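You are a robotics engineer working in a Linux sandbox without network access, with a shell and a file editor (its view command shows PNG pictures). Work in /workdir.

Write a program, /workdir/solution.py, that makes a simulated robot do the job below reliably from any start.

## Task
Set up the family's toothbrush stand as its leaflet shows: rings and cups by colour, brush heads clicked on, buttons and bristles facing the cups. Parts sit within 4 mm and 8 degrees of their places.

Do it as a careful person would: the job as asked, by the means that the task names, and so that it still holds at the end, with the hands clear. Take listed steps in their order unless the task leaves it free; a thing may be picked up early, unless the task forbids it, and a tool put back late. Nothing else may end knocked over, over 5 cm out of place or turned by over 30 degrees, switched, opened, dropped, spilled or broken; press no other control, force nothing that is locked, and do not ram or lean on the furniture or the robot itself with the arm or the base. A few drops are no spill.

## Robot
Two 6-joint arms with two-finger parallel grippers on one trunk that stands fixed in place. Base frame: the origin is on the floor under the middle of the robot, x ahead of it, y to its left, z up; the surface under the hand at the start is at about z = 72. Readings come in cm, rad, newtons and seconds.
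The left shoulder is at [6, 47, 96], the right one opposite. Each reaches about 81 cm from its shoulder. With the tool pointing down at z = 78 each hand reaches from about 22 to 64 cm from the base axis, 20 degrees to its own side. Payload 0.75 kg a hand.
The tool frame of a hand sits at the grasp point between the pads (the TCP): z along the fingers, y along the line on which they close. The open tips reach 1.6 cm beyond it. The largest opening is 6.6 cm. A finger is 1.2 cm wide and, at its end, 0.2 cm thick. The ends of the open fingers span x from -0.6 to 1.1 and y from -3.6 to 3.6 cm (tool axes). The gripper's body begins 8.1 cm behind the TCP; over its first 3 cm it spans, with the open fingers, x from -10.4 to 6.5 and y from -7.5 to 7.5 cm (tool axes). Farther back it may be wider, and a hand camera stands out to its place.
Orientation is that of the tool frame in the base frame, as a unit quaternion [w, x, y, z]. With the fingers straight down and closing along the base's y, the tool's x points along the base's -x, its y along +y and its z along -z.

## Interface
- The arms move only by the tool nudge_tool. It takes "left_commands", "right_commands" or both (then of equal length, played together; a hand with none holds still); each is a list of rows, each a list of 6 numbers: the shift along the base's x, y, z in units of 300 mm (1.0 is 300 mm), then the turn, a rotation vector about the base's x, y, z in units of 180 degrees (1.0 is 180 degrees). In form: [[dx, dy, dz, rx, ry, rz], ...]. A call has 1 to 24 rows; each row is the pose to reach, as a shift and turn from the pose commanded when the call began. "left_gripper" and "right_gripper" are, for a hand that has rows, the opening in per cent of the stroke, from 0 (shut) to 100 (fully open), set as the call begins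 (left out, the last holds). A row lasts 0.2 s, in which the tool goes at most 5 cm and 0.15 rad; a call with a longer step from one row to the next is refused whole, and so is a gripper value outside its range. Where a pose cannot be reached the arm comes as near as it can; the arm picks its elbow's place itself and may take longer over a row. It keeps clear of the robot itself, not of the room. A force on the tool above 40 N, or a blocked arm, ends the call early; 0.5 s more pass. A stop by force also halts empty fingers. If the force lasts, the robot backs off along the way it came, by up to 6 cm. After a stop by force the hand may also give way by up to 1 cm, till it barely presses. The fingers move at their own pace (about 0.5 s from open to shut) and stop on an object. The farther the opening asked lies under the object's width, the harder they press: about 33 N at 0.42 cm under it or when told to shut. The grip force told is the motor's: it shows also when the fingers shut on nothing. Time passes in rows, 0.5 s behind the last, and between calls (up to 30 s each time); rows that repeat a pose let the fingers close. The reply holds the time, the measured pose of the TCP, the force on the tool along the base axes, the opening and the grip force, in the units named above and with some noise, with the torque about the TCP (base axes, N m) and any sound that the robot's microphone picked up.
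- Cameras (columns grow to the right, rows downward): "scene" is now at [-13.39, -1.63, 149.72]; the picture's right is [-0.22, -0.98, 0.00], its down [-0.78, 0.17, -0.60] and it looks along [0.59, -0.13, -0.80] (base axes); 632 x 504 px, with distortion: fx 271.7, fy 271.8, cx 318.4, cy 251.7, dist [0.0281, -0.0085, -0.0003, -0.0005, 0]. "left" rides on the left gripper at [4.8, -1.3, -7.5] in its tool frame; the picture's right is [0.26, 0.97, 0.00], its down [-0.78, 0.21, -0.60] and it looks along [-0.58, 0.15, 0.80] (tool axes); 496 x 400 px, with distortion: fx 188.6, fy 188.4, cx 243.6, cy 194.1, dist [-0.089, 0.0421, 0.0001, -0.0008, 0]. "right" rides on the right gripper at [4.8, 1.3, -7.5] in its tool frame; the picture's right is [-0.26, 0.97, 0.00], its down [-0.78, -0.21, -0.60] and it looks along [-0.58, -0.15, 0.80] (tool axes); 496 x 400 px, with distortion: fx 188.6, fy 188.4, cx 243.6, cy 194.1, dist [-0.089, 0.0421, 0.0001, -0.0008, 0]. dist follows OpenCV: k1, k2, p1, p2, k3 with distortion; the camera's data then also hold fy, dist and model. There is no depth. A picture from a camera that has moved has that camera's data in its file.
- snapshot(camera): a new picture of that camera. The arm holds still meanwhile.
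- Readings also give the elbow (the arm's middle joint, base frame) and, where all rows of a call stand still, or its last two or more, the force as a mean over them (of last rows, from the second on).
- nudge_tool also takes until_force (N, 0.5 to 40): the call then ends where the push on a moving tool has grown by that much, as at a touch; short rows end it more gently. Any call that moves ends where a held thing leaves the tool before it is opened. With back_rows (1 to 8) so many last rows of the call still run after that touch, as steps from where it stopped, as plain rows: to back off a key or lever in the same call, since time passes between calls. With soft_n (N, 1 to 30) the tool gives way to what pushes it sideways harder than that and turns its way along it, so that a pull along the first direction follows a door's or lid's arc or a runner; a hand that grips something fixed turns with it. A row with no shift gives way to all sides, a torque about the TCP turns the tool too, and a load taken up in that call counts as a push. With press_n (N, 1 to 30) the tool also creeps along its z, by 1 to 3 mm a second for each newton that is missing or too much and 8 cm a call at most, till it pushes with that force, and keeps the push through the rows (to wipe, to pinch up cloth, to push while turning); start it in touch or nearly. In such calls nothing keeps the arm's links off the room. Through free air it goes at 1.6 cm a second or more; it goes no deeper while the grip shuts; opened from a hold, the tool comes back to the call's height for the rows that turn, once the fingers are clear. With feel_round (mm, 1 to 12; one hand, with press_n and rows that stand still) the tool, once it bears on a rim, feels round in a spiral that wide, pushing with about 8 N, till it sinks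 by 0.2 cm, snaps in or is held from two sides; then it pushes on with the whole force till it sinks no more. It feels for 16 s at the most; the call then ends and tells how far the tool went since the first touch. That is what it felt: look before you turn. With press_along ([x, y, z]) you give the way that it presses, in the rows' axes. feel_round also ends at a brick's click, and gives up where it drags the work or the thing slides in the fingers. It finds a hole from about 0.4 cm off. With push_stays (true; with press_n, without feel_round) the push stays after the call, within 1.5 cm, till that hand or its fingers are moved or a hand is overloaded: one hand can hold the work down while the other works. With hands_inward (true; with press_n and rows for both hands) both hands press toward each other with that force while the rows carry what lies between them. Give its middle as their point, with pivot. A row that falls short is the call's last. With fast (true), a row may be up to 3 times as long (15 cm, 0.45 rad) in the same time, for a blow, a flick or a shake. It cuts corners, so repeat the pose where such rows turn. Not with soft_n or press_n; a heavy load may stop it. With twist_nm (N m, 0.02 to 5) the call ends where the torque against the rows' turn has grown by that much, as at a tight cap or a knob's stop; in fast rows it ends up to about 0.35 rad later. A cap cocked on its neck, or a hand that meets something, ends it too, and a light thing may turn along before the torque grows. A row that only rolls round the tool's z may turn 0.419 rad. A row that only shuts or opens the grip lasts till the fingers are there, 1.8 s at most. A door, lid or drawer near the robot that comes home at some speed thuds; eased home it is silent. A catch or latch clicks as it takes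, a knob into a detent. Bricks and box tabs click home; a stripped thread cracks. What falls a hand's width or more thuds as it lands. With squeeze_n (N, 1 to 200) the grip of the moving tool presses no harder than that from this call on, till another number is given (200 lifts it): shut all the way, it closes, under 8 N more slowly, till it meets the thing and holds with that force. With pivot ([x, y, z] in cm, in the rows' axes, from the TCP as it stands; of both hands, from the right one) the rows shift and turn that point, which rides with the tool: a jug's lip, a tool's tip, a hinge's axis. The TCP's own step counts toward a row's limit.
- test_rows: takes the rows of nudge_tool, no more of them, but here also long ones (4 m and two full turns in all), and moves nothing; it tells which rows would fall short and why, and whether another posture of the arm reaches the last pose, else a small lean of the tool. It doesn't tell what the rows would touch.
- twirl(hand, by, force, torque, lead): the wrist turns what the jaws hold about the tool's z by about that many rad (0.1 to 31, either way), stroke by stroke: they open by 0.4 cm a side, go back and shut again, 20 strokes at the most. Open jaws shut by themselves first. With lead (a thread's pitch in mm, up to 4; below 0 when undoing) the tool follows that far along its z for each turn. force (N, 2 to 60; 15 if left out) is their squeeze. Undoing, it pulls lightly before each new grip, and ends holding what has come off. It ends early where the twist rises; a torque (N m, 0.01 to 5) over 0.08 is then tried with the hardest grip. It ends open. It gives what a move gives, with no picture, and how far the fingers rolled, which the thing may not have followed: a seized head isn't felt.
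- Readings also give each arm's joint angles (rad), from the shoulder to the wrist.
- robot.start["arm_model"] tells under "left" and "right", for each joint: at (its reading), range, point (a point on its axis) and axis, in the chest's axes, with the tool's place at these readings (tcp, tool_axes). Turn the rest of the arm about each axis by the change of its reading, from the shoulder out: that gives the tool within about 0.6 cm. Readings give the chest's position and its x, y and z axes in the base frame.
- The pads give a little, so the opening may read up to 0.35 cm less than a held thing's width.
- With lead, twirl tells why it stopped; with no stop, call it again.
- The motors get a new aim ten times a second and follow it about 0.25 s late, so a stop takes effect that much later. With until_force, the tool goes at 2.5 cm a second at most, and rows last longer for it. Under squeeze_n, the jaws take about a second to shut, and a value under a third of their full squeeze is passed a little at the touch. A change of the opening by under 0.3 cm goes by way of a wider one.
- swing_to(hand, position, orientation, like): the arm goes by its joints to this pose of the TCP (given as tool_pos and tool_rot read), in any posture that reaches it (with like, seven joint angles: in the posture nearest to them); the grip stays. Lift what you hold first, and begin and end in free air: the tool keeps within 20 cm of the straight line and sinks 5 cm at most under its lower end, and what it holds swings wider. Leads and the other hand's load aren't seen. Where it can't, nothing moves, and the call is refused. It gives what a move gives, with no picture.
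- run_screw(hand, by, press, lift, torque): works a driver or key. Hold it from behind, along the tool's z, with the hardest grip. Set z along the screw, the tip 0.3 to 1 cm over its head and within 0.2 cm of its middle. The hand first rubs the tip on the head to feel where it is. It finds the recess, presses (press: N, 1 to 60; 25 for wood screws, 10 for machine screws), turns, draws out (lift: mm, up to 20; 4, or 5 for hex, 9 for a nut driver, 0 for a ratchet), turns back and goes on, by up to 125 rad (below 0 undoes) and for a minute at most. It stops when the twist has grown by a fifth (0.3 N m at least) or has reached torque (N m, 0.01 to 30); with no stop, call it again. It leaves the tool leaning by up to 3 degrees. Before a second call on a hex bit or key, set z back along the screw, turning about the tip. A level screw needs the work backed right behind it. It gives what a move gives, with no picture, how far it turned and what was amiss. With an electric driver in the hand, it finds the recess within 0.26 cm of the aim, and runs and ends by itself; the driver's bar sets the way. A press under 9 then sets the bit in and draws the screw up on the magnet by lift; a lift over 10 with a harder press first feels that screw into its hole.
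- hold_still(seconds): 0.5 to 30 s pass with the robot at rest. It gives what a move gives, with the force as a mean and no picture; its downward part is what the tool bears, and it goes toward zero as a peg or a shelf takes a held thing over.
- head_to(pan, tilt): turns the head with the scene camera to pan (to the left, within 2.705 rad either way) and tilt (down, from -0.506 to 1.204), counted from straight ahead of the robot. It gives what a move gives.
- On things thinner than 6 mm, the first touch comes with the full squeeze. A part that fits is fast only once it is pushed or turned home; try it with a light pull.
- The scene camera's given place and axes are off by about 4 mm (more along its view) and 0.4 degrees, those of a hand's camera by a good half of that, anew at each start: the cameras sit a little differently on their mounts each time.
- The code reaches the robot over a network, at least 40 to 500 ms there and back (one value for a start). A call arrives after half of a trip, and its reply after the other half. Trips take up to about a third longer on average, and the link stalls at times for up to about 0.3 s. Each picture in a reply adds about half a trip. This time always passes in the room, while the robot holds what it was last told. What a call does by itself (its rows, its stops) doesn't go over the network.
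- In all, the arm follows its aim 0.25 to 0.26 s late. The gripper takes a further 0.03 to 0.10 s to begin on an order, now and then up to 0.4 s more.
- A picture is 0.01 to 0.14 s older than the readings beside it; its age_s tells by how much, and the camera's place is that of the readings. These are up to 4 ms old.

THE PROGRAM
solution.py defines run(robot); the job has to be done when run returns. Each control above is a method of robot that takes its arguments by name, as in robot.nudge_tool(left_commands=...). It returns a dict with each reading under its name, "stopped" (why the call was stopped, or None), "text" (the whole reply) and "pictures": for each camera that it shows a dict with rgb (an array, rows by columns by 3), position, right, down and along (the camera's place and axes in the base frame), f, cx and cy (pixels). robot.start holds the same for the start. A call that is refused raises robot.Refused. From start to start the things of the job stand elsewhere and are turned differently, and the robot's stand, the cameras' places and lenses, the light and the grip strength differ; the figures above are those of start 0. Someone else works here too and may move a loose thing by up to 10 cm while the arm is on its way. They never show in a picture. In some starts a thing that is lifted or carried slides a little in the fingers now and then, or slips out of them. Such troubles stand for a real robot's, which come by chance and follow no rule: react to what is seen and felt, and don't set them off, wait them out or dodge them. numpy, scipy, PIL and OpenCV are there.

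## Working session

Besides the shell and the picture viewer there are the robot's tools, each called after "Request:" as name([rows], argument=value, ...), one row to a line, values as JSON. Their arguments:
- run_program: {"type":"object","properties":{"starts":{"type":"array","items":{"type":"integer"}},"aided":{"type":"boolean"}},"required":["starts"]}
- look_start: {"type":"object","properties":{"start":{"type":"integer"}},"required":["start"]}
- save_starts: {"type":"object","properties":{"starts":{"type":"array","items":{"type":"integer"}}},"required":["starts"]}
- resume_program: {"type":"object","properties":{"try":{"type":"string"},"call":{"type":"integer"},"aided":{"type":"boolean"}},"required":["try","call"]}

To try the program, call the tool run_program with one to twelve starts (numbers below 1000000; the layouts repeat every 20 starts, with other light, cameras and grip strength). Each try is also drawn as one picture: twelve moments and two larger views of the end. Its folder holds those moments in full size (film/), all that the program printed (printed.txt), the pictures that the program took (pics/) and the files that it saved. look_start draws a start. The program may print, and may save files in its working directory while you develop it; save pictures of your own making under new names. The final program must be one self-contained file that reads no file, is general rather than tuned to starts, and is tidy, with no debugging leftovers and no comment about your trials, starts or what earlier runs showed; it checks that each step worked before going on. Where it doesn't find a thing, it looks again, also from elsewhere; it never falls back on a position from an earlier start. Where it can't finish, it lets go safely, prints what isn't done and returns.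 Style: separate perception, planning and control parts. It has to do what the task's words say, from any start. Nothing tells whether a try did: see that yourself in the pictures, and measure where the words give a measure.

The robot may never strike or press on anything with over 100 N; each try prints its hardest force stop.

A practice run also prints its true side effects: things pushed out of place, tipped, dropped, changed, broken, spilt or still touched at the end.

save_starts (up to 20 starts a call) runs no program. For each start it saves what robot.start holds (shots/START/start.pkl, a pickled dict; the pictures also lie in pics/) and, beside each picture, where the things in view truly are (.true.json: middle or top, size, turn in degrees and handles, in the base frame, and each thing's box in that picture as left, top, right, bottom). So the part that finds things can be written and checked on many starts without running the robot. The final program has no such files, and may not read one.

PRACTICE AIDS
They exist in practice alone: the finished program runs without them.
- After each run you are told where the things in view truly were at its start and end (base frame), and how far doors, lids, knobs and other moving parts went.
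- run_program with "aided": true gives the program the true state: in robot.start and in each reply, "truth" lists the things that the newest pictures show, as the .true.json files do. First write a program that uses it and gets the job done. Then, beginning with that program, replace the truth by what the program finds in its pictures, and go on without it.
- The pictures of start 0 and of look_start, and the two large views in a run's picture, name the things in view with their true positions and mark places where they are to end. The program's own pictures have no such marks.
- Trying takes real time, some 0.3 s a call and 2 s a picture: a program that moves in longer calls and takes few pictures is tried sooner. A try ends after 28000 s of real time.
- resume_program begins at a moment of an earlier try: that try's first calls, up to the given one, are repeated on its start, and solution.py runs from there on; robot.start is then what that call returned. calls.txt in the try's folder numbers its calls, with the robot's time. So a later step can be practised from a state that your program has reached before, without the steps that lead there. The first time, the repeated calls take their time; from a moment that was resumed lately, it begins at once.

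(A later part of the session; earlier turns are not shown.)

```bash
cd /workdir && cat src/f_plan.py
```

```text
# ======================================================================================
# Planning
# ======================================================================================

# heights: where on its axis a part is held, best first.  bites: how far along the fingers that point lies.
# spare: how much wider than the part the fingers open.  depth: how far it goes into or onto its place.
Grip = namedtuple("Grip", "heights bites spare squeeze depth symmetry")
GRIPS = {HANDLE: Grip((6.0, 4.5, 10.2), (0.3, 0.9), 2.4, 200, 1.7, 360),
         RING: Grip((0.9, 0.5), (1.1,), 1.8, 200, 2.65, 10),
         HEAD: Grip((1.6, 2.6), (0.5, 1.15), 2.4, 200, 1.25, 360),
         TUBE: Grip((4.5, 3.4), (0.3, 0.9), 2.6, 18, 1.7, 180),
         CUP: Grip((6.3, 4.5), (0.3,), 1.2, 18, 0.6, 10)}
LIFT, OPEN = 3.4, 1.2
# The robot's platform, with the berth that the arms give it: the height of its top, and balls along its front edge.
PLATFORM_TOP = 83.0
PLATFORM_EDGE = np.array([(16.5, y, z, 3.3) for y in range(-36, 37, 2) for z in (80, 77)])
Misfit = namedtuple("Misfit", "aside above lean turned")
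Access = namedtuple("Access", "cost grasp away opening")
Transfer = namedtuple("Transfer", "cost arm part goal pick place final")


def misfit(shape, pose, goal):
    """How far a part is from a goal: aside, above, leaning, and turned as far as its symmetry lets that show."""
    offset, period = pose[:3, 3] - goal[:3, 3], rad(GRIPS[shape].symmetry)
    turned = (yaw_of(inverse(goal) @ pose) + period / 2) % period - period / 2 if period > 1 else 0.0
    return Misfit(np.linalg.norm(offset[:2]), offset[2], np.arccos(np.clip(pose[:3, 2] @ goal[:3, 2], -1, 1)), turned)


def sits(shape, pose, goal, slack=1.0):
    """Whether a part is in its place and wants a small turn at the most."""
    limits = np.array([0.35, 0.6 if shape is HEAD else 0.35, rad(12 if shape is RING else 5), rad(45)])
    return (np.abs(misfit(shape, pose, goal)) < slack * limits).all()


def turns_of(world, part):
    """How far a seated part is turned, and what turns with it: a handle and the head clicked on it are one."""
    brush = [p for p in world.stack(part) if p.shape.mark]
    together = brush if part in brush and any(p.clicked for p in brush) else [part]
    return np.array([misfit(p.shape, p.pose, world.goal(p)).turned for p in together])


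def tool_for(arm, goal, near):
    """The tool pose that has the held part at the goal, turned as near to the tool pose near as symmetry allows."""
    now = near @ arm.in_hand
    yaw = yaw_of(inverse(goal) @ now) - misfit(arm.part.shape, now, goal).turned
    return goal @ upright((0, 0, 0), yaw) @ inverse(arm.in_hand)


def width_at(shape, grasp):
    """How wide a part is between the fingers of a grasp."""
    depth, width, _ = shape.section_at(apply(grasp, (0.3, 0, 0.6))[2])
    return 2 * np.hypot(depth * grasp[0, 1], width * grasp[1, 1])


@cache
def grasps_of(shape):
    """Tool poses in a part's frame, what each costs, and its kind: grasps that the part's symmetry makes alike."""
    grip, poses, costs, kinds = GRIPS[shape], [], [], {}
    options = itertools.product(enumerate(grip.heights), enumerate(grip.bites), (0, 15, 25, 35, 42, 50, 58, 66, 75, 90, 105, 120),
                                (0, 180), range(0, 360, 10))
    for (high, height), (deep, bite), tilt, roll, heading in options:
        poses.append(make_pose(UP * height, hand_turn(rad(heading), rad(tilt), rad(roll))) @ make_pose((-0.3, 0, -bite)))
        costs.append(high + 1.5 * deep + ((tilt - 38) / 22) ** 2 + roll / 90)
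        kinds.setdefault((height, bite, tilt, roll, heading % grip.symmetry), []).append(len(poses) - 1)
    return np.array(poses), np.array(costs), np.array(list(kinds.values()))


def grasps_like(shape, grasp):
    """One grasp and those that the part's symmetry makes alike, in the same form."""
    poses = np.array([upright((0, 0, 0), rad(yaw)) @ grasp for yaw in range(0, 360, GRIPS[shape].symmetry)])
    return poses, np.zeros(len(poses)), np.arange(len(poses))[None]


def arm_balls(chain, q):
    _, points, _ = chain.frames(q)
    centres = np.vstack([np.linspace(chain.shoulder, points[2], 6), np.linspace(points[2], points[4], 8)[1:]])
    return np.c_[centres, np.full(len(centres), 4.0)]


class Space:
    """What one arm has to keep clear of, as balls."""

    def __init__(self, world, arm, other=None, without=()):
        self.world, self.arm, self.chain = world, arm, arm.chain
        points = np.vstack([part.cloud for part in world.known(arm.part, *without)] + [world.clutter])
        self.balls = np.vstack([np.c_[points, np.full(len(points), 0.45)], PLATFORM_EDGE])
        if other:
            self.avoid(np.vstack([Hand(other.tool, other.opening).balls(), arm_balls(other.chain, other.joints)]))

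    def avoid(self, balls):
        self.balls = np.vstack([self.balls, balls + [0, 0, 0, 1.5]])

    def apart_from(self, pose, shape):
        """The same space without the top of the handle that a ring or a head at this pose sits on."""
        space = copy.copy(self)
        if shape in (RING, HEAD):
            space.balls = self.balls[np.linalg.norm((self.balls[:, :3] - pose[:3, 3]) / [1.6, 1.6, 3.2], axis=1) > 1]
        return space

    def headroom(self, hand):
        """The room under the hand; the fingertips may come much nearer to the ground than the rest."""
        below = np.where(hand.corners[:, 0] < PLATFORM_EDGE[0, 0], PLATFORM_TOP, self.world.ground(hand.corners, 0.3))
        above = hand.corners[:, 2] - below
        return np.where(apply(hand.back, hand.corners)[:, 2] > 0, 6 * above - 0.3, above - 0.3).min()

    def gap(self, q, opening, load=None, target=None):
        """The room round the arm, up to 2 cm.  load: a shape and its pose in the hand.  target: points between the fingers."""
        hand = Hand(self.chain.forward(q), opening)
        gaps = [2.0, self.headroom(hand)]
        local = apply(hand.back, self.balls[:, :3])
        near = (np.abs(local - [-3, 0, -7.2]) - [9.5, 7.5, 8.8]).max(axis=1) < self.balls[:, 3] + 2
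        if near.any():
            gaps.append((hand.distance(self.balls[near, :3]) - self.balls[near, 3]).min())
        if target is not None:
            gaps.append((hand.distance(target).min() - 0.15) * 4)
        if load and min(gaps) > 0:
            shape, pose = load[0], hand.tool @ load[1]
            near = np.linalg.norm(self.balls[:, :3] - apply(pose, shape.middle), axis=1) < shape.extent + self.balls[:, 3] + 2
            if near.any():
                gaps.append((shape.distance(apply(inverse(pose), self.balls[near, :3])) - self.balls[near, 3]).min())
            cloud = apply(pose, shape.cloud)
            gaps.append((cloud[:, 2] - self.world.ground(cloud, 1.0)).min() - 0.3)
        links = arm_balls(self.chain, q)[6:]
        high = self.balls[self.balls[:, 2] + self.balls[:, 3] > links[:, 2].min() - 6]
        if len(high) and min(gaps) > 0:
            gaps.append((cdist(links[:, :3], high[:, :3]) - links[:, 3:] - high[:, 3]).min())
        return min(gaps)

    def line_gap(self, tool, shift, opening, target=None):
        """The least room on a straight way from a tool pose."""
        least = 2.0
        for share in np.linspace(1, 0, int(np.linalg.norm(shift) / 1.2) + 2)[:-1]:
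            q = self.chain.solve(shifted(tool, shift * share))
            least = min(least, self.gap(q, opening, target=target) if self.chain.strain(q) < np.inf else -1)
            if least < 0:
                break
        return least

    def access(self, shape, pose, grasp):
        """How the hand gets to a grasp on a part at pose, or away from it; None if it can't."""
        tool, target, width = pose @ grasp, apply(pose, shape.cloud), width_at(shape, grasp)
        if Hand(tool, width).distance(target).min() < -0.22:
            return None
        q, best = self.chain.solve(tool), None
        opening = min(STROKE, width + GRIPS[shape].spare)
        if self.gap(q, width + 1.0) > self.gap(q, opening) + 0.15 < 0.9:
            opening = min(opening, width + 1.0)
        room = self.gap(q, opening, target=target)
        if room > 0:
            room = min(room, self.line_gap(tool, UP * LIFT, width))
        back = -tool[:3, 2]
        for extra, way in ((0, back), (0.2, UP), (0.3, unit(back * [1, 1, 0] + UP * 0.3))) if room > 0 else ():
            away = way * (3.5 + 1.1 * shape.radius)
            least = min(room, self.line_gap(tool, away, opening, target))
            if least > 0 and self.gap(self.chain.solve(shifted(tool, away)), opening, target=target) > 0.5:
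                cost = extra + 3 * max(1 - least, 0) ** 2
                best = best if best and best.cost <= cost else Access(cost, grasp, away, opening)
                if least == room:
                    break
        return best

    def raised(self, q, level):
        """The joint angles with the tool lifted to a level, and drawn in as far as that needs."""
        tool = self.chain.forward(q)
        inward = unit((self.chain.shoulder - tool[:3, 3]) * [1, 1, 0])
        tries = self.chain.solve(np.array([shifted(tool, UP * max(level - tool[2, 3], 0) + inward * d) for d in range(0, 16, 2)]))
        good = tries[self.chain.strain(tries) < np.inf]
        return good[0] if len(good) else q

    def over(self, q):
        """The joint angles with the tool in the open above all that may stand loose on the table."""
        lifted = (self.raised(q, self.world.stand[2, 3] + level) for level in (15, 19, 23))
        return next((high for high in lifted if self.gap(high, STROKE) > OPEN), q)

    def way_out(self, q, opening, load):
        """Joint angles from q along the roomiest straight line into the open; None if there is none."""
        tool, gap = self.chain.forward(q), self.gap(q, opening, load)
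        if gap >= OPEN:
            return [q]
        best, merit = None, min(gap, 0.1) - 0.4
        ways = unit(np.array([way for way in itertools.product((0, -1, 1), repeat=3) if any(way)]))
        for way in np.vstack([UP, ways @ tool[:3, :3].T, ways]):
            path, least = [q], np.inf
            for reach in np.arange(0.7, 14, 0.7):
                path.append(self.chain.solve(shifted(tool, way * reach)))
                if not np.abs(path[-1] - path[-2]).max() < 0.2:
                    break
                gap = self.gap(path[-1], opening, load)
                least = min(least, gap - 0.04 * reach)
                if least <= merit:
                    break
                if gap >= OPEN:
                    best, merit = path, least
                    break
        return best

    def route(self, goal, opening, load=None):
        """The way to the goal as stretches of joint waypoints, each with its pace; None if none is found."""
        chain = self.chain
        outward, inward = (self.way_out(q, opening, load) for q in (self.arm.joints, goal))
        if not outward or not inward or self.gap(goal, opening, load) < -0.3:
            return None
        start, end = outward[-1], inward[-1]
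        levels = min(chain.forward(q)[2, 3] for q in (start, end)) + np.array([3, 6, 9, 12, 15, 19, 24])

        @cache
        def clear(a, b, room):
            count = int((np.abs(np.subtract(a, b)) * [60, 60, 45, 20, 22, 12]).sum() / 1.5) + 2
            return all(self.gap(q, opening, load) > room for q in np.random.default_rng(0).permutation(np.linspace(a, b, count)))

        def ways():
            yield OPEN - 0.2, []
            for room, level in itertools.product((OPEN - 0.2, 0.6), levels):
                yield room, [self.raised(start, level), self.raised(end, level)]
            chance = np.random.default_rng(1)
            for _ in range(300):
                first, last = (self.raised(q + chance.normal(size=6) * chance.choice([0, 0.1]), chance.choice(levels)) for q in (start, end))
                middle = self.raised((first + last) / 2 + chance.normal(size=6) * 0.2, chance.choice(levels))
                if max(chain.strain(q) for q in (first, middle, last)) < np.inf:
                    yield 0.6, [first, middle, last]

        for room, way in ways():
            legs = list(itertools.pairwise(tuple(q) for q in [start] + way + [end]))
            if all(clear(a, b, room) for a, b in legs):
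                legs = [([np.array(b)], 1.8 if load else 2.4) for a, b in legs if np.abs(np.subtract(a, b)).max() > 1e-3]
                return [leg for leg in [(outward[1:], 1.0)] + legs + [(inward[-2::-1], 1.0)] if leg[0]]
        return None


class Site:
    """The grasps that one arm has on a part at one pose, worked out as they are asked for."""

    def __init__(self, space, shape, pose, grasps):
        self.space, self.shape, self.pose, self.known = space.apart_from(pose, shape), shape, pose, {}
        self.grasps, costs, self.kinds = grasps
        tools, chain = pose @ self.grasps, space.chain
        strain = np.maximum(*(chain.strain(chain.solve(shifted(tools, UP * z))) for z in (0, LIFT + 1.5)))
        slant = np.abs(tools[:, 2, 1])
        self.costs = np.where((slant < 0.4) & (tools[:, 2, 2] < -0.05), strain + costs / 2 + 30 * slant ** 2, np.inf)
        self.bounds = self.costs[self.kinds].min(axis=1)

    def best(self, kind):
            best = None
            for i in sorted(self.kinds[kind], key=lambda i: self.costs[i]):
                if self.costs[i] >= (best.cost - 0.1 if best else np.inf):
                    break
                access = self.space.access(self.shape, self.pose, self.grasps[i])
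                if access and (not best or access.cost + self.costs[i] < best.cost):
                    best = access._replace(cost=access.cost + self.costs[i])
            self.known[kind] = best
        return self.known[kind]


class Planner:
    """Plans how to take one part nearer to its place."""

    def __init__(self, world, arms, part, without=()):
        self.world, self.part, self.shape = world, part, part.shape
        self.spaces = [Space(world, arm, without=[part, *without]) for arm in arms]
        self.here = self.sites(part.pose)

    def sites(self, pose):
        return [Site(space, self.shape, pose, grasps_of(self.shape)) for space in self.spaces]

    def link(self, starts, ends, final=False):
        """The cheapest transfer by one arm between two poses, or None."""
        best = None
        options = [(bound, i, kind) for i in range(len(starts))
                   for kind, bound in enumerate(starts[i].bounds + ends[i].bounds) if bound < np.inf]
        for bound, i, kind in sorted(options):
            if best and bound > best.cost - 0.2:
                break
            pick = starts[i].best(kind)
            place = pick and ends[i].best(kind)
            if place and (not best or pick.cost + place.cost < best.cost):
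                best = Transfer(pick.cost + place.cost, starts[i].space.arm, self.part, ends[i].pose, pick, place, final)
        return best

    def spots(self, toward, room, count=10):
        """Free places on the tray, roomy ones on the way to a point first."""
        world, half = self.world, self.world.tray_size
        grid = apply(world.tray, [(x, y, 0) for x in np.arange(-half[0], half[0]) for y in np.arange(-half[1], half[1])])
        grid = grid[(world.inside_tray(grid) > room + 0.8) & ~world.on_stand(grid, room + 1.5)]
        free = cdist(grid[:, :2], np.vstack([self.spaces[0].balls[:, :3], world.pins])[:, :2]).min(axis=1) - room
        cost = 0.1 * np.linalg.norm(grid - toward, axis=1) + 0.04 * np.linalg.norm(grid - self.part.middle, axis=1) - np.minimum(free, 4.5)
        cost[free < 1.0] = np.inf
        for _ in range(count):
            if len(cost) and cost.min() < np.inf:
                spot = grid[cost.argmin()]
                cost[np.linalg.norm(grid - spot, axis=1) < 4] = np.inf
                yield spot

    def standing(self, goal):
        """Poses in which the part may be stood on the tray, turned as nearly as at its goal as can be."""
        spots = list(self.spots(goal[:3, 3], self.shape.radius))
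        for yaw in sorted(range(-180, 180, 40), key=abs) if GRIPS[self.shape].symmetry > 10 else [0]:
            for spot in spots[:10 if abs(yaw) < 30 else 4]:
                yield upright(spot, yaw_of(goal) + rad(yaw))

    def lying(self, goal):
        """Poses in which the part may be laid on the tray, as it lies now but turned about the vertical."""
        for spot in self.spots(goal[:3, 3], self.shape.extent, 4):
            for yaw in (45, -45, 90, -90, 135, -135, 180, 0):
                yield shifted(resting(self.shape, rotation(UP * rad(yaw)) @ self.part.pose[:3, :3]), spot)

    def direct(self, goal):
        return self.link(self.here, self.sites(goal), final=True)

    def staged(self, goal):
        """A transfer to a pose on the tray from which the goal is easier to reach."""
        there, best, fallback, found = self.sites(goal), None, None, 0
        for pose in self.standing(goal):
            sites = self.sites(pose)
            first = self.link(self.here, sites)
            second = first and self.link(sites, there)
            fallback = fallback or first
            if second:
                found += 1
                best = min(best or first._replace(cost=np.inf), first._replace(cost=first.cost + second.cost), key=lambda t: t.cost)
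                if found == 3:
                    break
        return best or fallback and fallback._replace(cost=fallback.cost + 30)

    def relaid(self, goal):
        """A transfer that lays a lying part so that it can be stood up next."""
        for pose in self.lying(goal):
            sites = self.sites(pose)
            first = self.link(self.here, sites)
            if first and any(self.link(sites, self.sites(up)) for up in itertools.islice(self.standing(goal), 3)):
                return first._replace(cost=first.cost + 40)
        return None

    def roundabout(self, goal):
        return self.staged(goal) or (self.relaid(goal) if lean_of(self.part.pose) > 1 else None)

    def aside(self, goal, point):
        """A transfer to a pose on the tray that is well away from a point."""
        poses = (pose for pose in self.standing(shifted(goal, 2 * (self.world.tray[:3, 3] - point)))
                 if np.linalg.norm(pose[:2, 3] - point[:2]) > 12)
        return next(filter(None, (self.link(self.here, self.sites(pose)) for pose in poses)), None)

    def onward(self, goal, final):
        """Where the first arm can put the part as it now holds it: at the goal, or else anywhere on the tray."""
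        space = self.spaces[0]
        grasps = grasps_like(self.shape, inverse(space.arm.in_hand))
        for pose in itertools.chain([goal] * final, self.standing(goal), self.lying(goal) if self.shape is not RING else ()):
            place = Site(space, self.shape, pose, grasps).best(0)
            if place:
                return Transfer(place.cost, space.arm, self.part, pose, None, place, pose is goal)
        return None


def candidates(world, shape, place):
    """The parts that may go to a place, the fittest first: of like parts, those further left go further left."""
    loose = sorted((p for p in world.known() if p.shape is shape and not p.seated and (p.colour == "pale" or p.place == place)),
                   key=lambda p: -p.middle[1])
    rank = sum(not world.seated(shape, i) for i in range(place))
    return sorted(loose, key=lambda p: -1 if p.place == place else abs(loose.index(p) - rank))


def plan_step(world, arms, parts, goal):
    """The next move toward having one of the parts, the fittest first, at the goal; None if there is none."""
    planners, plans = [], []
    for rank, part in enumerate(parts):
        planners.append(Planner(world, arms, part))
        plan = planners[-1].direct(goal)
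        plans += [plan._replace(cost=plan.cost + 2 * rank)] if plan else []
        if any(plan.cost < 2 * rank + 4 for plan in plans):
            break
    if all(plan.cost > 9 for plan in plans):
        plans += filter(None, [planners[0].roundabout(goal)])
    return min(plans, key=lambda plan: plan.cost) if plans else plan_clearing(world, arms, parts[0], goal)


def plan_clearing(world, arms, part, goal):
    """A move that takes aside a loose part that keeps the hands from this one or from its goal."""
    ends = np.array([part.middle, goal[:3, 3]])
    for other in sorted(world.known(part), key=lambda p: cdist([p.middle], ends).min()):
        if not other.seated and cdist([other.middle], ends).min() < 14:
            planner = Planner(world, arms, part, [other])
            plan = (planner.direct(goal) or planner.roundabout(goal)) and Planner(world, arms, other).aside(goal, part.middle)
            if plan:
                return plan
    return None


def plan_views(space, focus, bearings, points, screens, distances):
    """Joint angles from which an arm's camera sees the points, best first.  bearings: pairs of azimuth and cost."""
    seat, options = space.arm.eye.seat, []
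    for (azimuth, cost), distance, elevation in itertools.product(bearings, distances, (15, 27, 40)):
        eye = focus + distance * (rotation(UP * azimuth) @ [np.cos(rad(elevation)), 0, np.sin(rad(elevation))])
        axes = hand_turn(azimuth + np.pi, rad(76 - elevation))
        options.append((cost + distance / 6 + ((elevation - 25) / 20) ** 2, make_pose(eye - axes @ seat[:3, 3], axes), eye))
    joints = space.chain.solve(np.array([tool for _, tool, _ in options]))
    costs = space.chain.strain(joints) / 3 + [cost for cost, _, _ in options]
    good = []
    for i in np.argsort(costs)[:np.isfinite(costs).sum()]:
        if len(good) < 15 and space.gap(joints[i], STROKE) > OPEN:
            hidden = np.any([screen.hides(points, options[i][2]) for screen in screens], axis=0)
            good.append((costs[i] + 6 * hidden.mean(), i))
    return [(cost, joints[i]) for cost, i in sorted(good)[:3]]


def plan_watch(world, arm, other, goal):
    """The other arm's space, and where its camera sees from the side how the part that this arm holds meets its place."""
    part, space = arm.part, Space(world, other, arm)
    space.avoid(np.c_[part.cloud, np.zeros(len(part.cloud))][::8])
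    space.avoid(Hand(tool_for(arm, goal, arm.tool), STROKE).balls())
    focus = goal[:3, 3] + UP * GRIPS[part.shape].depth
    toward = apply(arm.tool, arm.eye.seat[:3, 3]) - focus
    bearings = [(np.arctan2(toward[1], toward[0]) + turn, 4 * (1 - abs(np.sin(turn)))) for turn in rad(np.arange(-150, 151, 15))]
    points = np.vstack([circle(focus + UP * z, part.shape.radius, 8)[0] for z in (0.1, 1.2)])
    screens = [Hand(arm.tool, arm.opening)] + world.known(part, world.bearer(part))
    return space, plan_views(space, focus, bearings, points, screens, (14, 17, 21, 26, 33))


def plan_front_view(world, arm, parts, side):
    """Where an arm's camera sees the fronts of parts on the stand, from a little to one side."""
    points = np.array([apply(part.pose, (part.shape.mark or part.shape).middle) for part in parts])
    bearings = [(yaw_of(world.stand) + np.pi + side * rad(12 + off), (off / 10) ** 2) for off in (0, -8, 8, 16, -16, 24, -24)]
    distances = np.array([14, 17, 21, 26]) + 0.2 * np.ptp(points[:, 2])
    return plan_views(Space(world, arm), points.mean(axis=0), bearings, points, world.known(*parts), distances)
```

```bash
cd /workdir && cat src/g_control.py dev/dbg.py dev/rec.py dev/lib.py build.py
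```

```text
# ======================================================================================
# Control
# ======================================================================================

class Arm:
    """One arm's state, and the aims that make up for its sag and for the play of its sticking joints."""

    PLAY = np.array([4.3, 11.5, 8.3, 2.3, 1.9, 3.7]) / 1000
    SAG = np.array([0, 0.17, 0.17, 0.8, 0.43, 0.8]) / 1000
    STIFFNESS = np.array([100, 260, 235, 50, 100, 50]) * 100

    def __init__(self, side, start):
        self.side, self.hand = side, 1 if side == "left" else -1
        self.model = Chain(start["arm_model"][side], make_pose(start["chest position"], np.transpose(start["chest axes"])))
        self.read(start)
        self.eye = Eye(start["pictures"][side], self.model, self.model.forward(self.reading))
        self.aim, self.bias = self.reading.copy(), np.zeros(6)
        self.part, self.in_hand = None, None

    def read(self, reply):
        self.angles = reply[self.side + "_joint angles"]
        q = np.array(self.angles)[Chain.JOINTS]
        self.reading = self.model.refine(make_pose(reply[self.side + "_tool_pos"], self.model.forward(q)[:3, :3]), q)
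        self.opening, self.force = reply[self.side + "_opening"], np.array(reply[self.side + "_contact_force"])

    @property
    def chain(self):
        return self.eye.chain

    @property
    def joints(self):
        return self.reading + self.eye.zeros

    @property
    def tool(self):
        return self.chain.forward(self.joints)

    def screens(self, near):
        """What of this arm hides things from a camera; from afar its rough bulk will do."""
        hand = Hand(self.tool, self.opening)
        return [Balls(arm_balls(self.chain, self.joints)), hand if near else Balls(hand.balls())]

    def stance(self, x, y, z, heading, tilt, roll):
        """The joint angles for a pose that is given for the left arm, in degrees, and mirrored for the right one."""
        return self.chain.solve(make_pose((x, y * self.hand, z), hand_turn(*rad([heading * self.hand, tilt, roll * self.hand]))))

    def slant(self, point):
        """A way down to a point on which each of the three big joints keeps turning."""
        outward = unit((point - self.chain.shoulder) * [1, 1, 0])
        return 0.4 * outward + 0.3 * self.hand * np.cross(outward, UP) - UP

    def rest_aim(self, q):
        """The aim under which the joints rest at q, in the middle of their play."""
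        tool, points, axes = self.chain.frames(q)
        weights = ((points[2], 2), (points[4], 4), (apply(tool, (-2, 0, -11)), 6))
        moment = sum(np.cross(axes, place - points)[:, 2] * (np.arange(6) < joints) for place, joints in weights)
        return q - self.eye.zeros + self.SAG * moment + self.bias

    def aims(self, path):
        """The aims that lead along a path of joint angles, and the way that each joint last turns."""
        way, aims, reached = np.zeros(6), [], self.joints
        for q in path:
            moving = np.abs(q - reached) > 3e-4
            way, reached = np.where(moving, np.sign(q - reached), way), np.where(moving, q, reached)
            aims.append(self.rest_aim(q) + way * self.PLAY)
        return aims, way


class Rig:
    """The robot's controls: joint paths, the grippers and the cameras."""

    def __init__(self, robot):
        self.robot = robot
        self.arms = [Arm(side, robot.start) for side in SIDES]
        self.head = Eye(robot.start["pictures"]["scene"])
        for arm in self.arms:
            self.anchor(arm)

    def other(self, arm):
        return self.arms[arm is self.arms[0]]

    def read(self, reply):
        for arm in self.arms:
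            arm.read(reply)
            if arm.part:
                arm.part.pose = arm.tool @ arm.in_hand
                arm.part.clicked |= arm.part.shape is HEAD and "snap" in str(reply.get("heard"))
        DEBUG["t"] = reply["t"]  #DBG
        return reply

    def anchor(self, arm):
        """Gives the arm a known aim where it stands; rows count from the last aim."""
        arm.aim = arm.rest_aim(arm.joints)
        pose = arm.model.forward(arm.aim)
        quaternion = np.roll(Rotation.from_matrix(pose[:3, :3]).as_quat(), 1)
        try:
            self.read(self.robot.swing_to(hand=arm.side, position=pose[:3, 3].tolist(),
                                          orientation=quaternion.tolist(), like=list(arm.angles)))
        except self.robot.Refused:
            arm.aim = arm.rest_aim(arm.joints)

    def send(self, aims, **options):
        """Plays lists of aims, one for each arm named; returns the last reply."""
        for arm, todo in aims.items():
            aims[arm] = []
            for a, b in zip([arm.aim] + todo, todo):
                step = difference(arm.model.forward(b), arm.model.forward(a))
                count = int(max(np.linalg.norm(step[:3]) / 4.6, np.linalg.norm(step[3:]) / 0.14)) + 1
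                aims[arm] += list(np.linspace(a, b, count + 1)[1:])
        length = max(map(len, aims.values()))
        for chunk in np.array_split(np.arange(length), -(-length // 24)):
            for arm, todo in aims.items():
                begin, rows = arm.model.forward(arm.aim), [todo[min(i, len(todo) - 1)] for i in chunk]
                options[arm.side + "_commands"] = [
                    (difference(arm.model.forward(q), begin) / np.repeat([30, np.pi], 3)).tolist() for q in rows]
                arm.aim = rows[-1]
            reply = self.read(self.robot.nudge_tool(**options))
            if reply.get("heard"): print("   SOUND", reply["heard"])  #DBG
            if reply["stopped"] or "out of reach" in reply["text"]:
                print("STOP", reply["stopped"], [l for l in reply["text"].split("\n") if "reach" in l])  #DBG
                for arm in aims:
                    self.anchor(arm)
                raise Doubt(f"the arm was stopped: {reply['stopped'] or 'out of reach'}")
        return reply

    def travel(self, routes, pace=2.4, free=True):
        """Moves arms through their joint waypoints, easing in and out, at about pace cm a row."""
        paths, lengths = {}, {}
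        for arm, route in routes.items():
            corners = [arm.joints] + list(route)
            paths[arm] = np.vstack([corners[:1]] + [np.linspace(a, b, 5)[1:] for a, b in zip(corners, corners[1:])])
            tools = [arm.chain.forward(q) for q in paths[arm]]
            steps = np.array([difference(b, a) for a, b in zip(tools, tools[1:])])
            costs = np.c_[np.linalg.norm(steps[:, :3], axis=1), 28 * np.linalg.norm(steps[:, 3:], axis=1),
                          20 * np.abs(np.diff(paths[arm], axis=0))].max(axis=1)
            lengths[arm] = np.r_[0, np.cumsum(costs + 1e-9)]
        rows = max(length[-1] for length in lengths.values()) / pace + 2
        legs = int(rows / 19) + 1
        ease = (1 - np.cos(np.linspace(0, np.pi, int(rows / legs) + 1)[1:])) / 2
        for leg in range(legs):
            aims, ways = {}, {}
            for arm, length in lengths.items():
                marks = (leg + ease) / legs * length[-1]
                aims[arm], ways[arm] = arm.aims(np.array([np.interp(marks, length, q) for q in paths[arm].T]).T)
                if leg == legs - 1:
                    aims[arm] += [aims[arm][-1]] * 2 + [arm.rest_aim(paths[arm][-1])]
            self.send(aims)
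        for arm, path in paths.items():
            if free:
                arm.bias = np.clip(arm.bias + 0.5 * (path[-1] - arm.joints) * np.abs(ways[arm]), -0.03, 0.03)

    def straight(self, arm, goal, pace=1.0, free=True):
        """Moves the tool along a straight line to a pose."""
        start = arm.tool
        count = int(np.linalg.norm(difference(goal, start)[:3]) / 2) + 1
        route = arm.chain.solve(np.array([between(start, goal, (i + 1) / count) for i in range(count)]))
        if not np.isfinite(route).all() or np.abs(route[-1] - arm.joints).max() > 1.2:
            raise Trouble("a straight move is out of reach")
        self.travel({arm: route}, pace, free)

    def turn(self, arm, point, angle):
        """Turns the tool about the vertical through a point."""
        turns = [upright(point, share * angle) @ make_pose(-point) for share in np.linspace(0, 1, int(abs(angle) / 0.05) + 2)[1:]]
        route = arm.chain.solve(np.array(turns) @ arm.tool)
        if not np.isfinite(route).all():
            raise Trouble("a turn is out of reach")
        self.travel({arm: route}, 0.6, free=False)

    def shift(self, arm, shifts):
        """Shifts the aim without turning it, which the arm follows more finely than a turn."""
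        start = arm.model.forward(arm.aim)
        self.send({arm: [arm.model.refine(shifted(start, shift), arm.aim) for shift in shifts]})

    def glide(self, arm, point, target):
        """Brings a point that rides with the tool down to a target, on a slant on which no joint has to turn back."""
        way = arm.slant(target)
        for left in (0.75, 0.5, 0.25, 0):
            miss = target - way * left - apply(arm.tool, point)
            self.shift(arm, [miss / 2, miss] + [miss + way * 0.1, miss + way * 0.1 - UP * 0.6] * (left == 0))
            print("   glide", left, ((apply(arm.tool, point) - target + way * left) * 10).round(1), arm.force)  #DBG

    def press(self, arm, point, forces):
        """Pushes straight down at a point that rides with the tool, ever harder till the held part clicks, and eases off."""
        give = -arm.chain.jacobian(arm.joints, apply(arm.tool, point))[2] / arm.STIFFNESS
        rest = arm.rest_aim(arm.joints) + np.sign(give) * arm.PLAY
        before, start = apply(arm.tool, point), arm.joints  #DBG
        for force in forces:
            if not arm.part.clicked:
                self.send({arm: list(np.linspace(arm.aim, rest + give * force, 4)[1:])})
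                print("   press", force, ((apply(arm.tool, point) - before) * 10).round(1), arm.force, ((arm.joints - start) * 1000).round(0), arm.part.clicked)  #DBG
        self.send({arm: list(np.linspace(arm.aim, arm.rest_aim(arm.joints), 6)[1:])})

    def grip(self, arm, opening, squeeze=200):
        share = float(np.clip(100 * opening / STROKE, 0, 100))
        self.send({arm: [arm.aim] * (7 if opening == 0 else 3)}, squeeze_n=squeeze, **{arm.side + "_gripper": share})

    def look(self, arm=None):
        """A picture from an arm's camera, or else from the head's."""
        side = arm.side if arm else "scene"
        picture = self.robot.snapshot(camera=side)["pictures"][side]
        if not arm:
            return View(picture, self.head)
        view = View(picture, arm.eye, arm.reading, arm.opening)
        arm.reading = view.joints
        if arm.part:
            arm.part.pose = arm.tool @ arm.in_hand
        return view


DEBUG = {}
real_print = print


def print(*args):
    with open("log.txt", "a") as file:
        real_print(*args, file=file)


def angles(T):
    return 'h%.0f t%.0f%s' % (np.degrees(np.arctan2(-T[0, 1], T[1, 1])), np.degrees(np.arccos(-T[2, 2])), 'F' if T[2, 0] > .05 else '')


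def dump(job, tag):
    import pickle
    w = job.world
    DEBUG.setdefault("dumps", []).append(dict(tag=tag, call=len(DEBUG["recorder"].log), stand=w.stand, tray=w.tray, tray_size=w.tray_size, clutter=w.clutter,
        parts=[(p.pose, p.place, p.seated) for p in w.parts], clicked=[p.clicked for p in w.parts], eyes=[(e.errors, e.gain) for e in [a.eye for a in job.rig.arms] + [job.rig.head]], bias=[a.bias for a in job.rig.arms]))
    pickle.dump(DEBUG["dumps"], open("dumps.pkl", "wb"))


def setback(job):
    DEBUG["setbacks"] = DEBUG.get("setbacks", 0) + 1
    print("   at", DEBUG["t"], len(DEBUG["recorder"].log))
    if DEBUG["setbacks"] > 7 or DEBUG["t"] > 2200:
        raise RuntimeError("dev cap")


class Recorder:
    def __init__(self, robot):
        self.robot, self.start, self.Refused, self.log = robot, robot.start, robot.Refused, [("start", {}, self.strip(robot.start))]

    def strip(self, reply):
        return {k: ({c: {**p, "rgb": cv2.imencode(".png", p["rgb"], [cv2.IMWRITE_PNG_COMPRESSION, 1])[1]} for c, p in v.items()} if k == "pictures" else v) for k, v in reply.items()}

    def __getattr__(self, name):
        def call(**args):
            try:
                reply = getattr(self.robot, name)(**args)
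            except self.Refused as error:
                self.log.append((name, args, str(error)))
                raise
            self.log.append((name, args, self.strip(reply)))
            return reply
        return call


real_run = run


def run(robot):
    import pickle, traceback
    recorder = Recorder(robot)
    DEBUG["recorder"] = recorder
    try:
        real_run(recorder)
    except Exception:
        print(traceback.format_exc())
    pickle.dump(recorder.log, open("log.pkl", "wb"))
import glob,pickle,sys,time
sys.path.insert(0,'/workdir/dev')
for _f in sorted(glob.glob('/workdir/src/*.py')): exec(compile(open(_f).read(),_f,'exec'))
from mo import montage
DEBUG={}
np.set_printoptions(precision=3,suppress=True,linewidth=170)
def setup(st):
    chest=make_pose(st['chest position'],np.array(st['chest axes']).T)
    chains={s:Chain(st['arm_model'][s],chest) for s in SIDES}
    eyes={s:Eye(st['pictures'][s],chains[s],chains[s].forward(np.array(st['arm_model'][s]['at'])[Chain.JOINTS])) for s in SIDES}
    eyes['scene']=Eye(st['pictures']['scene'])
    return chains,eyes
def old_views(path,eyes=None):
    L=pickle.load(open(path+'/log.pkl','rb'));V=[]
    for k,s,p,R,r in L:
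        if k=='start':
            st=r;last=r;off=p
            if eyes is None: chains,eyes=setup(st)
        if k=='go':last=r
        if k=='snap':
            v=View(r['pictures'][s],eyes[s],None if s=='scene' else np.array(last[s+'_joint angles'])[Chain.JOINTS],last.get(s+'_opening'));v.side=s;V.append(v)
    for s in SIDES:
        W=[v for v in V if v.side==s]
        m=np.percentile([v.rgb.max(2) for v in W],70,axis=0)<85
        for v in W:v.blocked=m
    return st,off,eyes,V
def ortho(v,c,w,h,ppc=60,normal=None):
    """picture resampled on the vertical plane through c facing the camera; returns BGR with cm ticks"""
    c=np.array(c,float);d=v.position-c;d[2]=0;d=unit(d) if normal is None else np.array(normal,float);s=np.cross(UP,d)
    xs=(np.arange(int(w*ppc))-w*ppc/2)/ppc;zs=-(np.arange(int(h*ppc))-h*ppc/2)/ppc
    P=c+xs[None,:,None]*s+zs[:,None,None]*UP
    uv=v.project(P).astype(np.float32);im=cv2.remap(v.rgb[...,::-1].copy(),uv[...,0],uv[...,1],cv2.INTER_CUBIC)
    for z in np.arange(np.ceil((c[2]-h/2)*2),(c[2]+h/2)*2)/2:
        y=int(round((c[2]+h/2-z)*ppc));cv2.line(im,(0,y),(12,y),(0,0,255))
        if z==int(z):cv2.putText(im,'%d'%z,(14,y+4),0,.4,(0,0,255))
    for x in np.arange(-int(w),int(w)+1)/2:
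        u=int(round((x+w/2)*ppc));cv2.line(im,(u,im.shape[0]-(16 if x==0 else 8)),(u,im.shape[0]),(0,0,255))
    return im
def plan(v,c,w,h,ppc=30):
    c=np.array(c,float);ys=-(np.arange(int(w*ppc))-w*ppc/2)/ppc;xs=-(np.arange(int(h*ppc))-h*ppc/2)/ppc
    P=c+ys[None,:,None]*np.array([0,1,0])+xs[:,None,None]*np.array([1,0,0])
    uv=v.project(P).astype(np.float32);im=cv2.remap(v.rgb[...,::-1].copy(),uv[...,0],uv[...,1],cv2.INTER_CUBIC)
    k=1 if w<20 else 2 if w<50 else 5
    for x in np.arange(np.ceil((c[0]-h/2)/k),(c[0]+h/2)/k)*k:
        y=int(round((c[0]+h/2-x)*ppc));cv2.line(im,(0,y),(12,y),(0,0,255));cv2.putText(im,'%d'%x,(14,y+4),0,.4,(0,0,255))
    for x in np.arange(np.ceil((c[1]-w/2)/k),(c[1]+w/2)/k)*k:
        u=int(round((c[1]+w/2-x)*ppc));cv2.line(im,(u,0),(u,10),(0,0,255));cv2.putText(im,'%d'%x,(u-6,22),0,.4,(0,0,255))
    return im
import json
def truth(n):
    f=glob.glob(f'/workdir/shots/{n%20}/pics/*scene*.true.json')[0]
    return json.load(open(f))['things']
def shape_of(name):
    return HANDLE if 'handle' in name else RING if 'ring' in name else CUP if 'cup' in name else TUBE if 'tube' in name else HEAD
def true_pose(t):
    s=shape_of(t['name']);return upright(np.array(t['centre'])-s.middle,rad(t['yaw']-90))
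def overlay(v,items,centre=None,half=None,size=300,margin=1.25):
    """items: (shape,pose); crop around the first"""
    pts=[]
    for s,p in items:
        P,_=s.edges(apply(inverse(p),v.position));pts.append(v.project(apply(p,P)))
    if centre is None:
        q=np.clip(pts[0],0,[v.rgb.shape[1],v.rgb.shape[0]]);centre=(q.min(0)+q.max(0))/2;half=max(10,(q.max(0)-q.min(0)).max()/2*margin)
    k=size/2/half
    M=np.array([[k,0,size/2-k*centre[0]],[0,k,size/2-k*centre[1]]])
    im=cv2.warpAffine(v.rgb[...,::-1].copy(),M,(size,size),flags=cv2.INTER_CUBIC)
    for j,P in enumerate(pts):
        for u in P@M[:,:2].T+M[:,2]:
            if np.abs(u).max()<5000: cv2.circle(im,tuple(np.rint(u*16).astype(int)),12,[(0,0,255),(0,255,0),(255,0,255)][j%3],-1,cv2.LINE_AA,4)
    return im
def plot(series,out,W=1500,H=170):
    ims=[]
    for name,ys in series:
        im=np.full((H,W,3),255,np.uint8);lo=min(y.min() for y in ys);hi=max(y.max() for y in ys)
        for y,c in zip(ys,[(0,0,255),(255,0,0),(0,160,0),(0,0,0)]):
            P=np.c_[np.linspace(5,W-5,len(y)),H-5-(y-lo)/(hi-lo)*(H-10)].astype(np.int32);cv2.polylines(im,[P],False,c,1,cv2.LINE_AA)
            for p in P:cv2.circle(im,tuple(p),2,c,-1)
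        cv2.putText(im,'%s %.1f..%.1f'%(name,lo,hi),(5,15),0,.5,(0,0,0));im[-1]=0;ims.append(im)
    cv2.imwrite(out,np.vstack(ims))
def load(path):
    L=pickle.load(open(path+'/log.pkl','rb'))
    for name,args,r in L:
        if isinstance(r,dict) and 'pictures' in r:
            r['pictures']={k:Lazy(p) for k,p in r['pictures'].items()}
    return L
class Lazy(dict):
    def __getitem__(s,k):
        v=dict.__getitem__(s,k);return cv2.imdecode(v,1) if k=='rgb' else v
def new_views(path,upto=None):
    L=load(path);st=L[0][2];chains,eyes=setup(st);V=[];last=st
    for name,args,r in L[1:upto]:
        if not isinstance(r,dict):continue
        if name=='snapshot':
            s=args['camera']
            v=View(r['pictures'][s],eyes[s],None if s=='scene' else np.array(last[s+'_joint angles'])[Chain.JOINTS],last.get(s+'_opening'));v.side=s;V.append(v)
        else:last=r
    return st,eyes,V
def calibrated(path,upto=None):
    L=load(path);st=L[0][2];arms={s:Arm(s,st) for s in SIDES};head=Eye(st['pictures']['scene']);V=[]
    for name,args,r in L[1:upto]:
        if not isinstance(r,dict):continue
        if name=='snapshot':
            s=args['camera'];p=r['pictures'][s]
            v=View(p,head) if s=='scene' else View(p,arms[s].eye,arms[s].reading,arms[s].opening);v.side=s;V.append(v)
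        else:
            for a in arms.values():a.read(r)
    import os
    eyes=[arms['left'].eye,arms['right'].eye,head]
    if os.path.exists(path+'/cal.npy'):
        e=np.load(path+'/cal.npy')
        for eye,x in zip(eyes,np.split(e,[15,30])):eye.correct(x)
        for v in V:v.update()
    else:
        c=Calibration(eyes)
        for v in V[:19]:c.add(v)
        c.solve();np.save(path+'/cal.npy',np.concatenate([e.errors for e in eyes]))
        for v in V:v.update()
    return st,arms,V
def compare(w,n):
    out=[]
    for t in truth(n):
        c=np.array(t['centre']);sh=shape_of(t['name'])
        P=[p for p in w.known() if p.shape is sh and (p.colour=='pale' or p.colour in t['name'])]
        if not P:out.append('%s MISSING'%t['name']);continue
        def mid(p):
            q=p.cloud;return (q.min(0)+q.max(0))/2 if sh is HEAD else p.middle
        p=min(P,key=lambda p:np.linalg.norm(mid(p)-c));e=(mid(p)-c)*10
        yaw=np.degrees(wrap(yaw_of(p.pose)-rad(t['yaw']-90)))
        if sh is TUBE:yaw=(yaw+90)%180-90
        out.append('%s%s(%.0f %.0f %.0f%s%s)'%(sh.kind[:2],p.colour[0].upper() if p.colour!='pale' else '',*e,' y%.0f'%yaw if sh in(HANDLE,HEAD,TUBE) else '',' L%.0f'%np.degrees(lean_of(p.pose)) if lean_of(p.pose)>.05 else ''))
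    return ' '.join(out)
def top_map(w,k=6):
    im=np.full((70*k,115*k,3),255,np.uint8);f=lambda P:np.c_[(56-P[:,1])*k,(85-P[:,0])*k].astype(int)
    cv2.polylines(im,[f(apply(w.tray,np.array([[1,1,0],[1,-1,0],[-1,-1,0],[-1,1,0]])*np.r_[w.tray_size,0]))],True,(0,0,0))
    C=w.clutter[np.argsort(w.clutter[:,2])]
    for u,z in zip(f(C),C[:,2]):cv2.circle(im,tuple(u),2,tuple(map(int,cv2.applyColorMap(np.uint8([[np.clip((z-72)*11,0,255)]]),cv2.COLORMAP_JET)[0,0])),-1)
    for u in f(apply(w.stand,STAND.creases[0])):im[u[1],u[0]]=0
    for p in w.known():
        for u in f(p.cloud):cv2.circle(im,tuple(u),1,dict(blue=(255,0,0),pink=(200,100,255),green=(0,170,0),yellow=(0,200,220),orange=(0,120,255),pale=(120,120,120))[p.colour],-1)
    return im
def replay(path,k=0):
    """log, arms with the calibration of dump k, world of dump k"""
    L=load(path);st=L[0][2];arms={s:Arm(s,st) for s in SIDES};head=Eye(st['pictures']['scene'])
    D=pickle.load(open(path+'/dumps.pkl','rb'));d=D[k]
    for eye,(e,g) in zip([arms['left'].eye,arms['right'].eye,head],d['eyes']):eye.correct(e);eye.gain=g
    w=World();w.stand,w.tray,w.tray_size,w.clutter=d['stand'],d['tray'],d['tray_size'],d['clutter']
    for p,(pose,place,seated) in zip(w.parts,d['parts']):p.pose,p.place,p.seated=pose,place,seated
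    for a,b in zip(arms.values(),d['bias']):a.bias=b
    return L,arms,head,w
def at(L,arms,i):
    while not isinstance(L[i][2],dict) or 'left_joint angles' not in L[i][2]: i-=1
    for a in arms.values():a.read(L[i][2])
def view_at(L,arms,head,i):
    s=L[i][1]['camera'];p=L[i][2]['pictures'][s];at(L,arms,i)
    return View(p,head) if s=='scene' else View(p,arms[s].eye,arms[s].reading,arms[s].opening)
import glob,sys,re
mode=sys.argv[1] if len(sys.argv)>1 else 'dev'
src=''.join(open(f).read() for f in sorted(glob.glob('/workdir/src/*.py')))
if mode=='final':
    src=''.join(l for l in src.splitlines(True) if '#DBG' not in l)
else:
    src+=open('/workdir/dev/dbg.py').read()
    if mode!='dev': src+=open(mode).read()
    src+=open('/workdir/dev/rec.py').read()
open('/workdir/solution.py','w').write(src);compile(src,'solution.py','exec');print(len(src.splitlines()),'lines')
```

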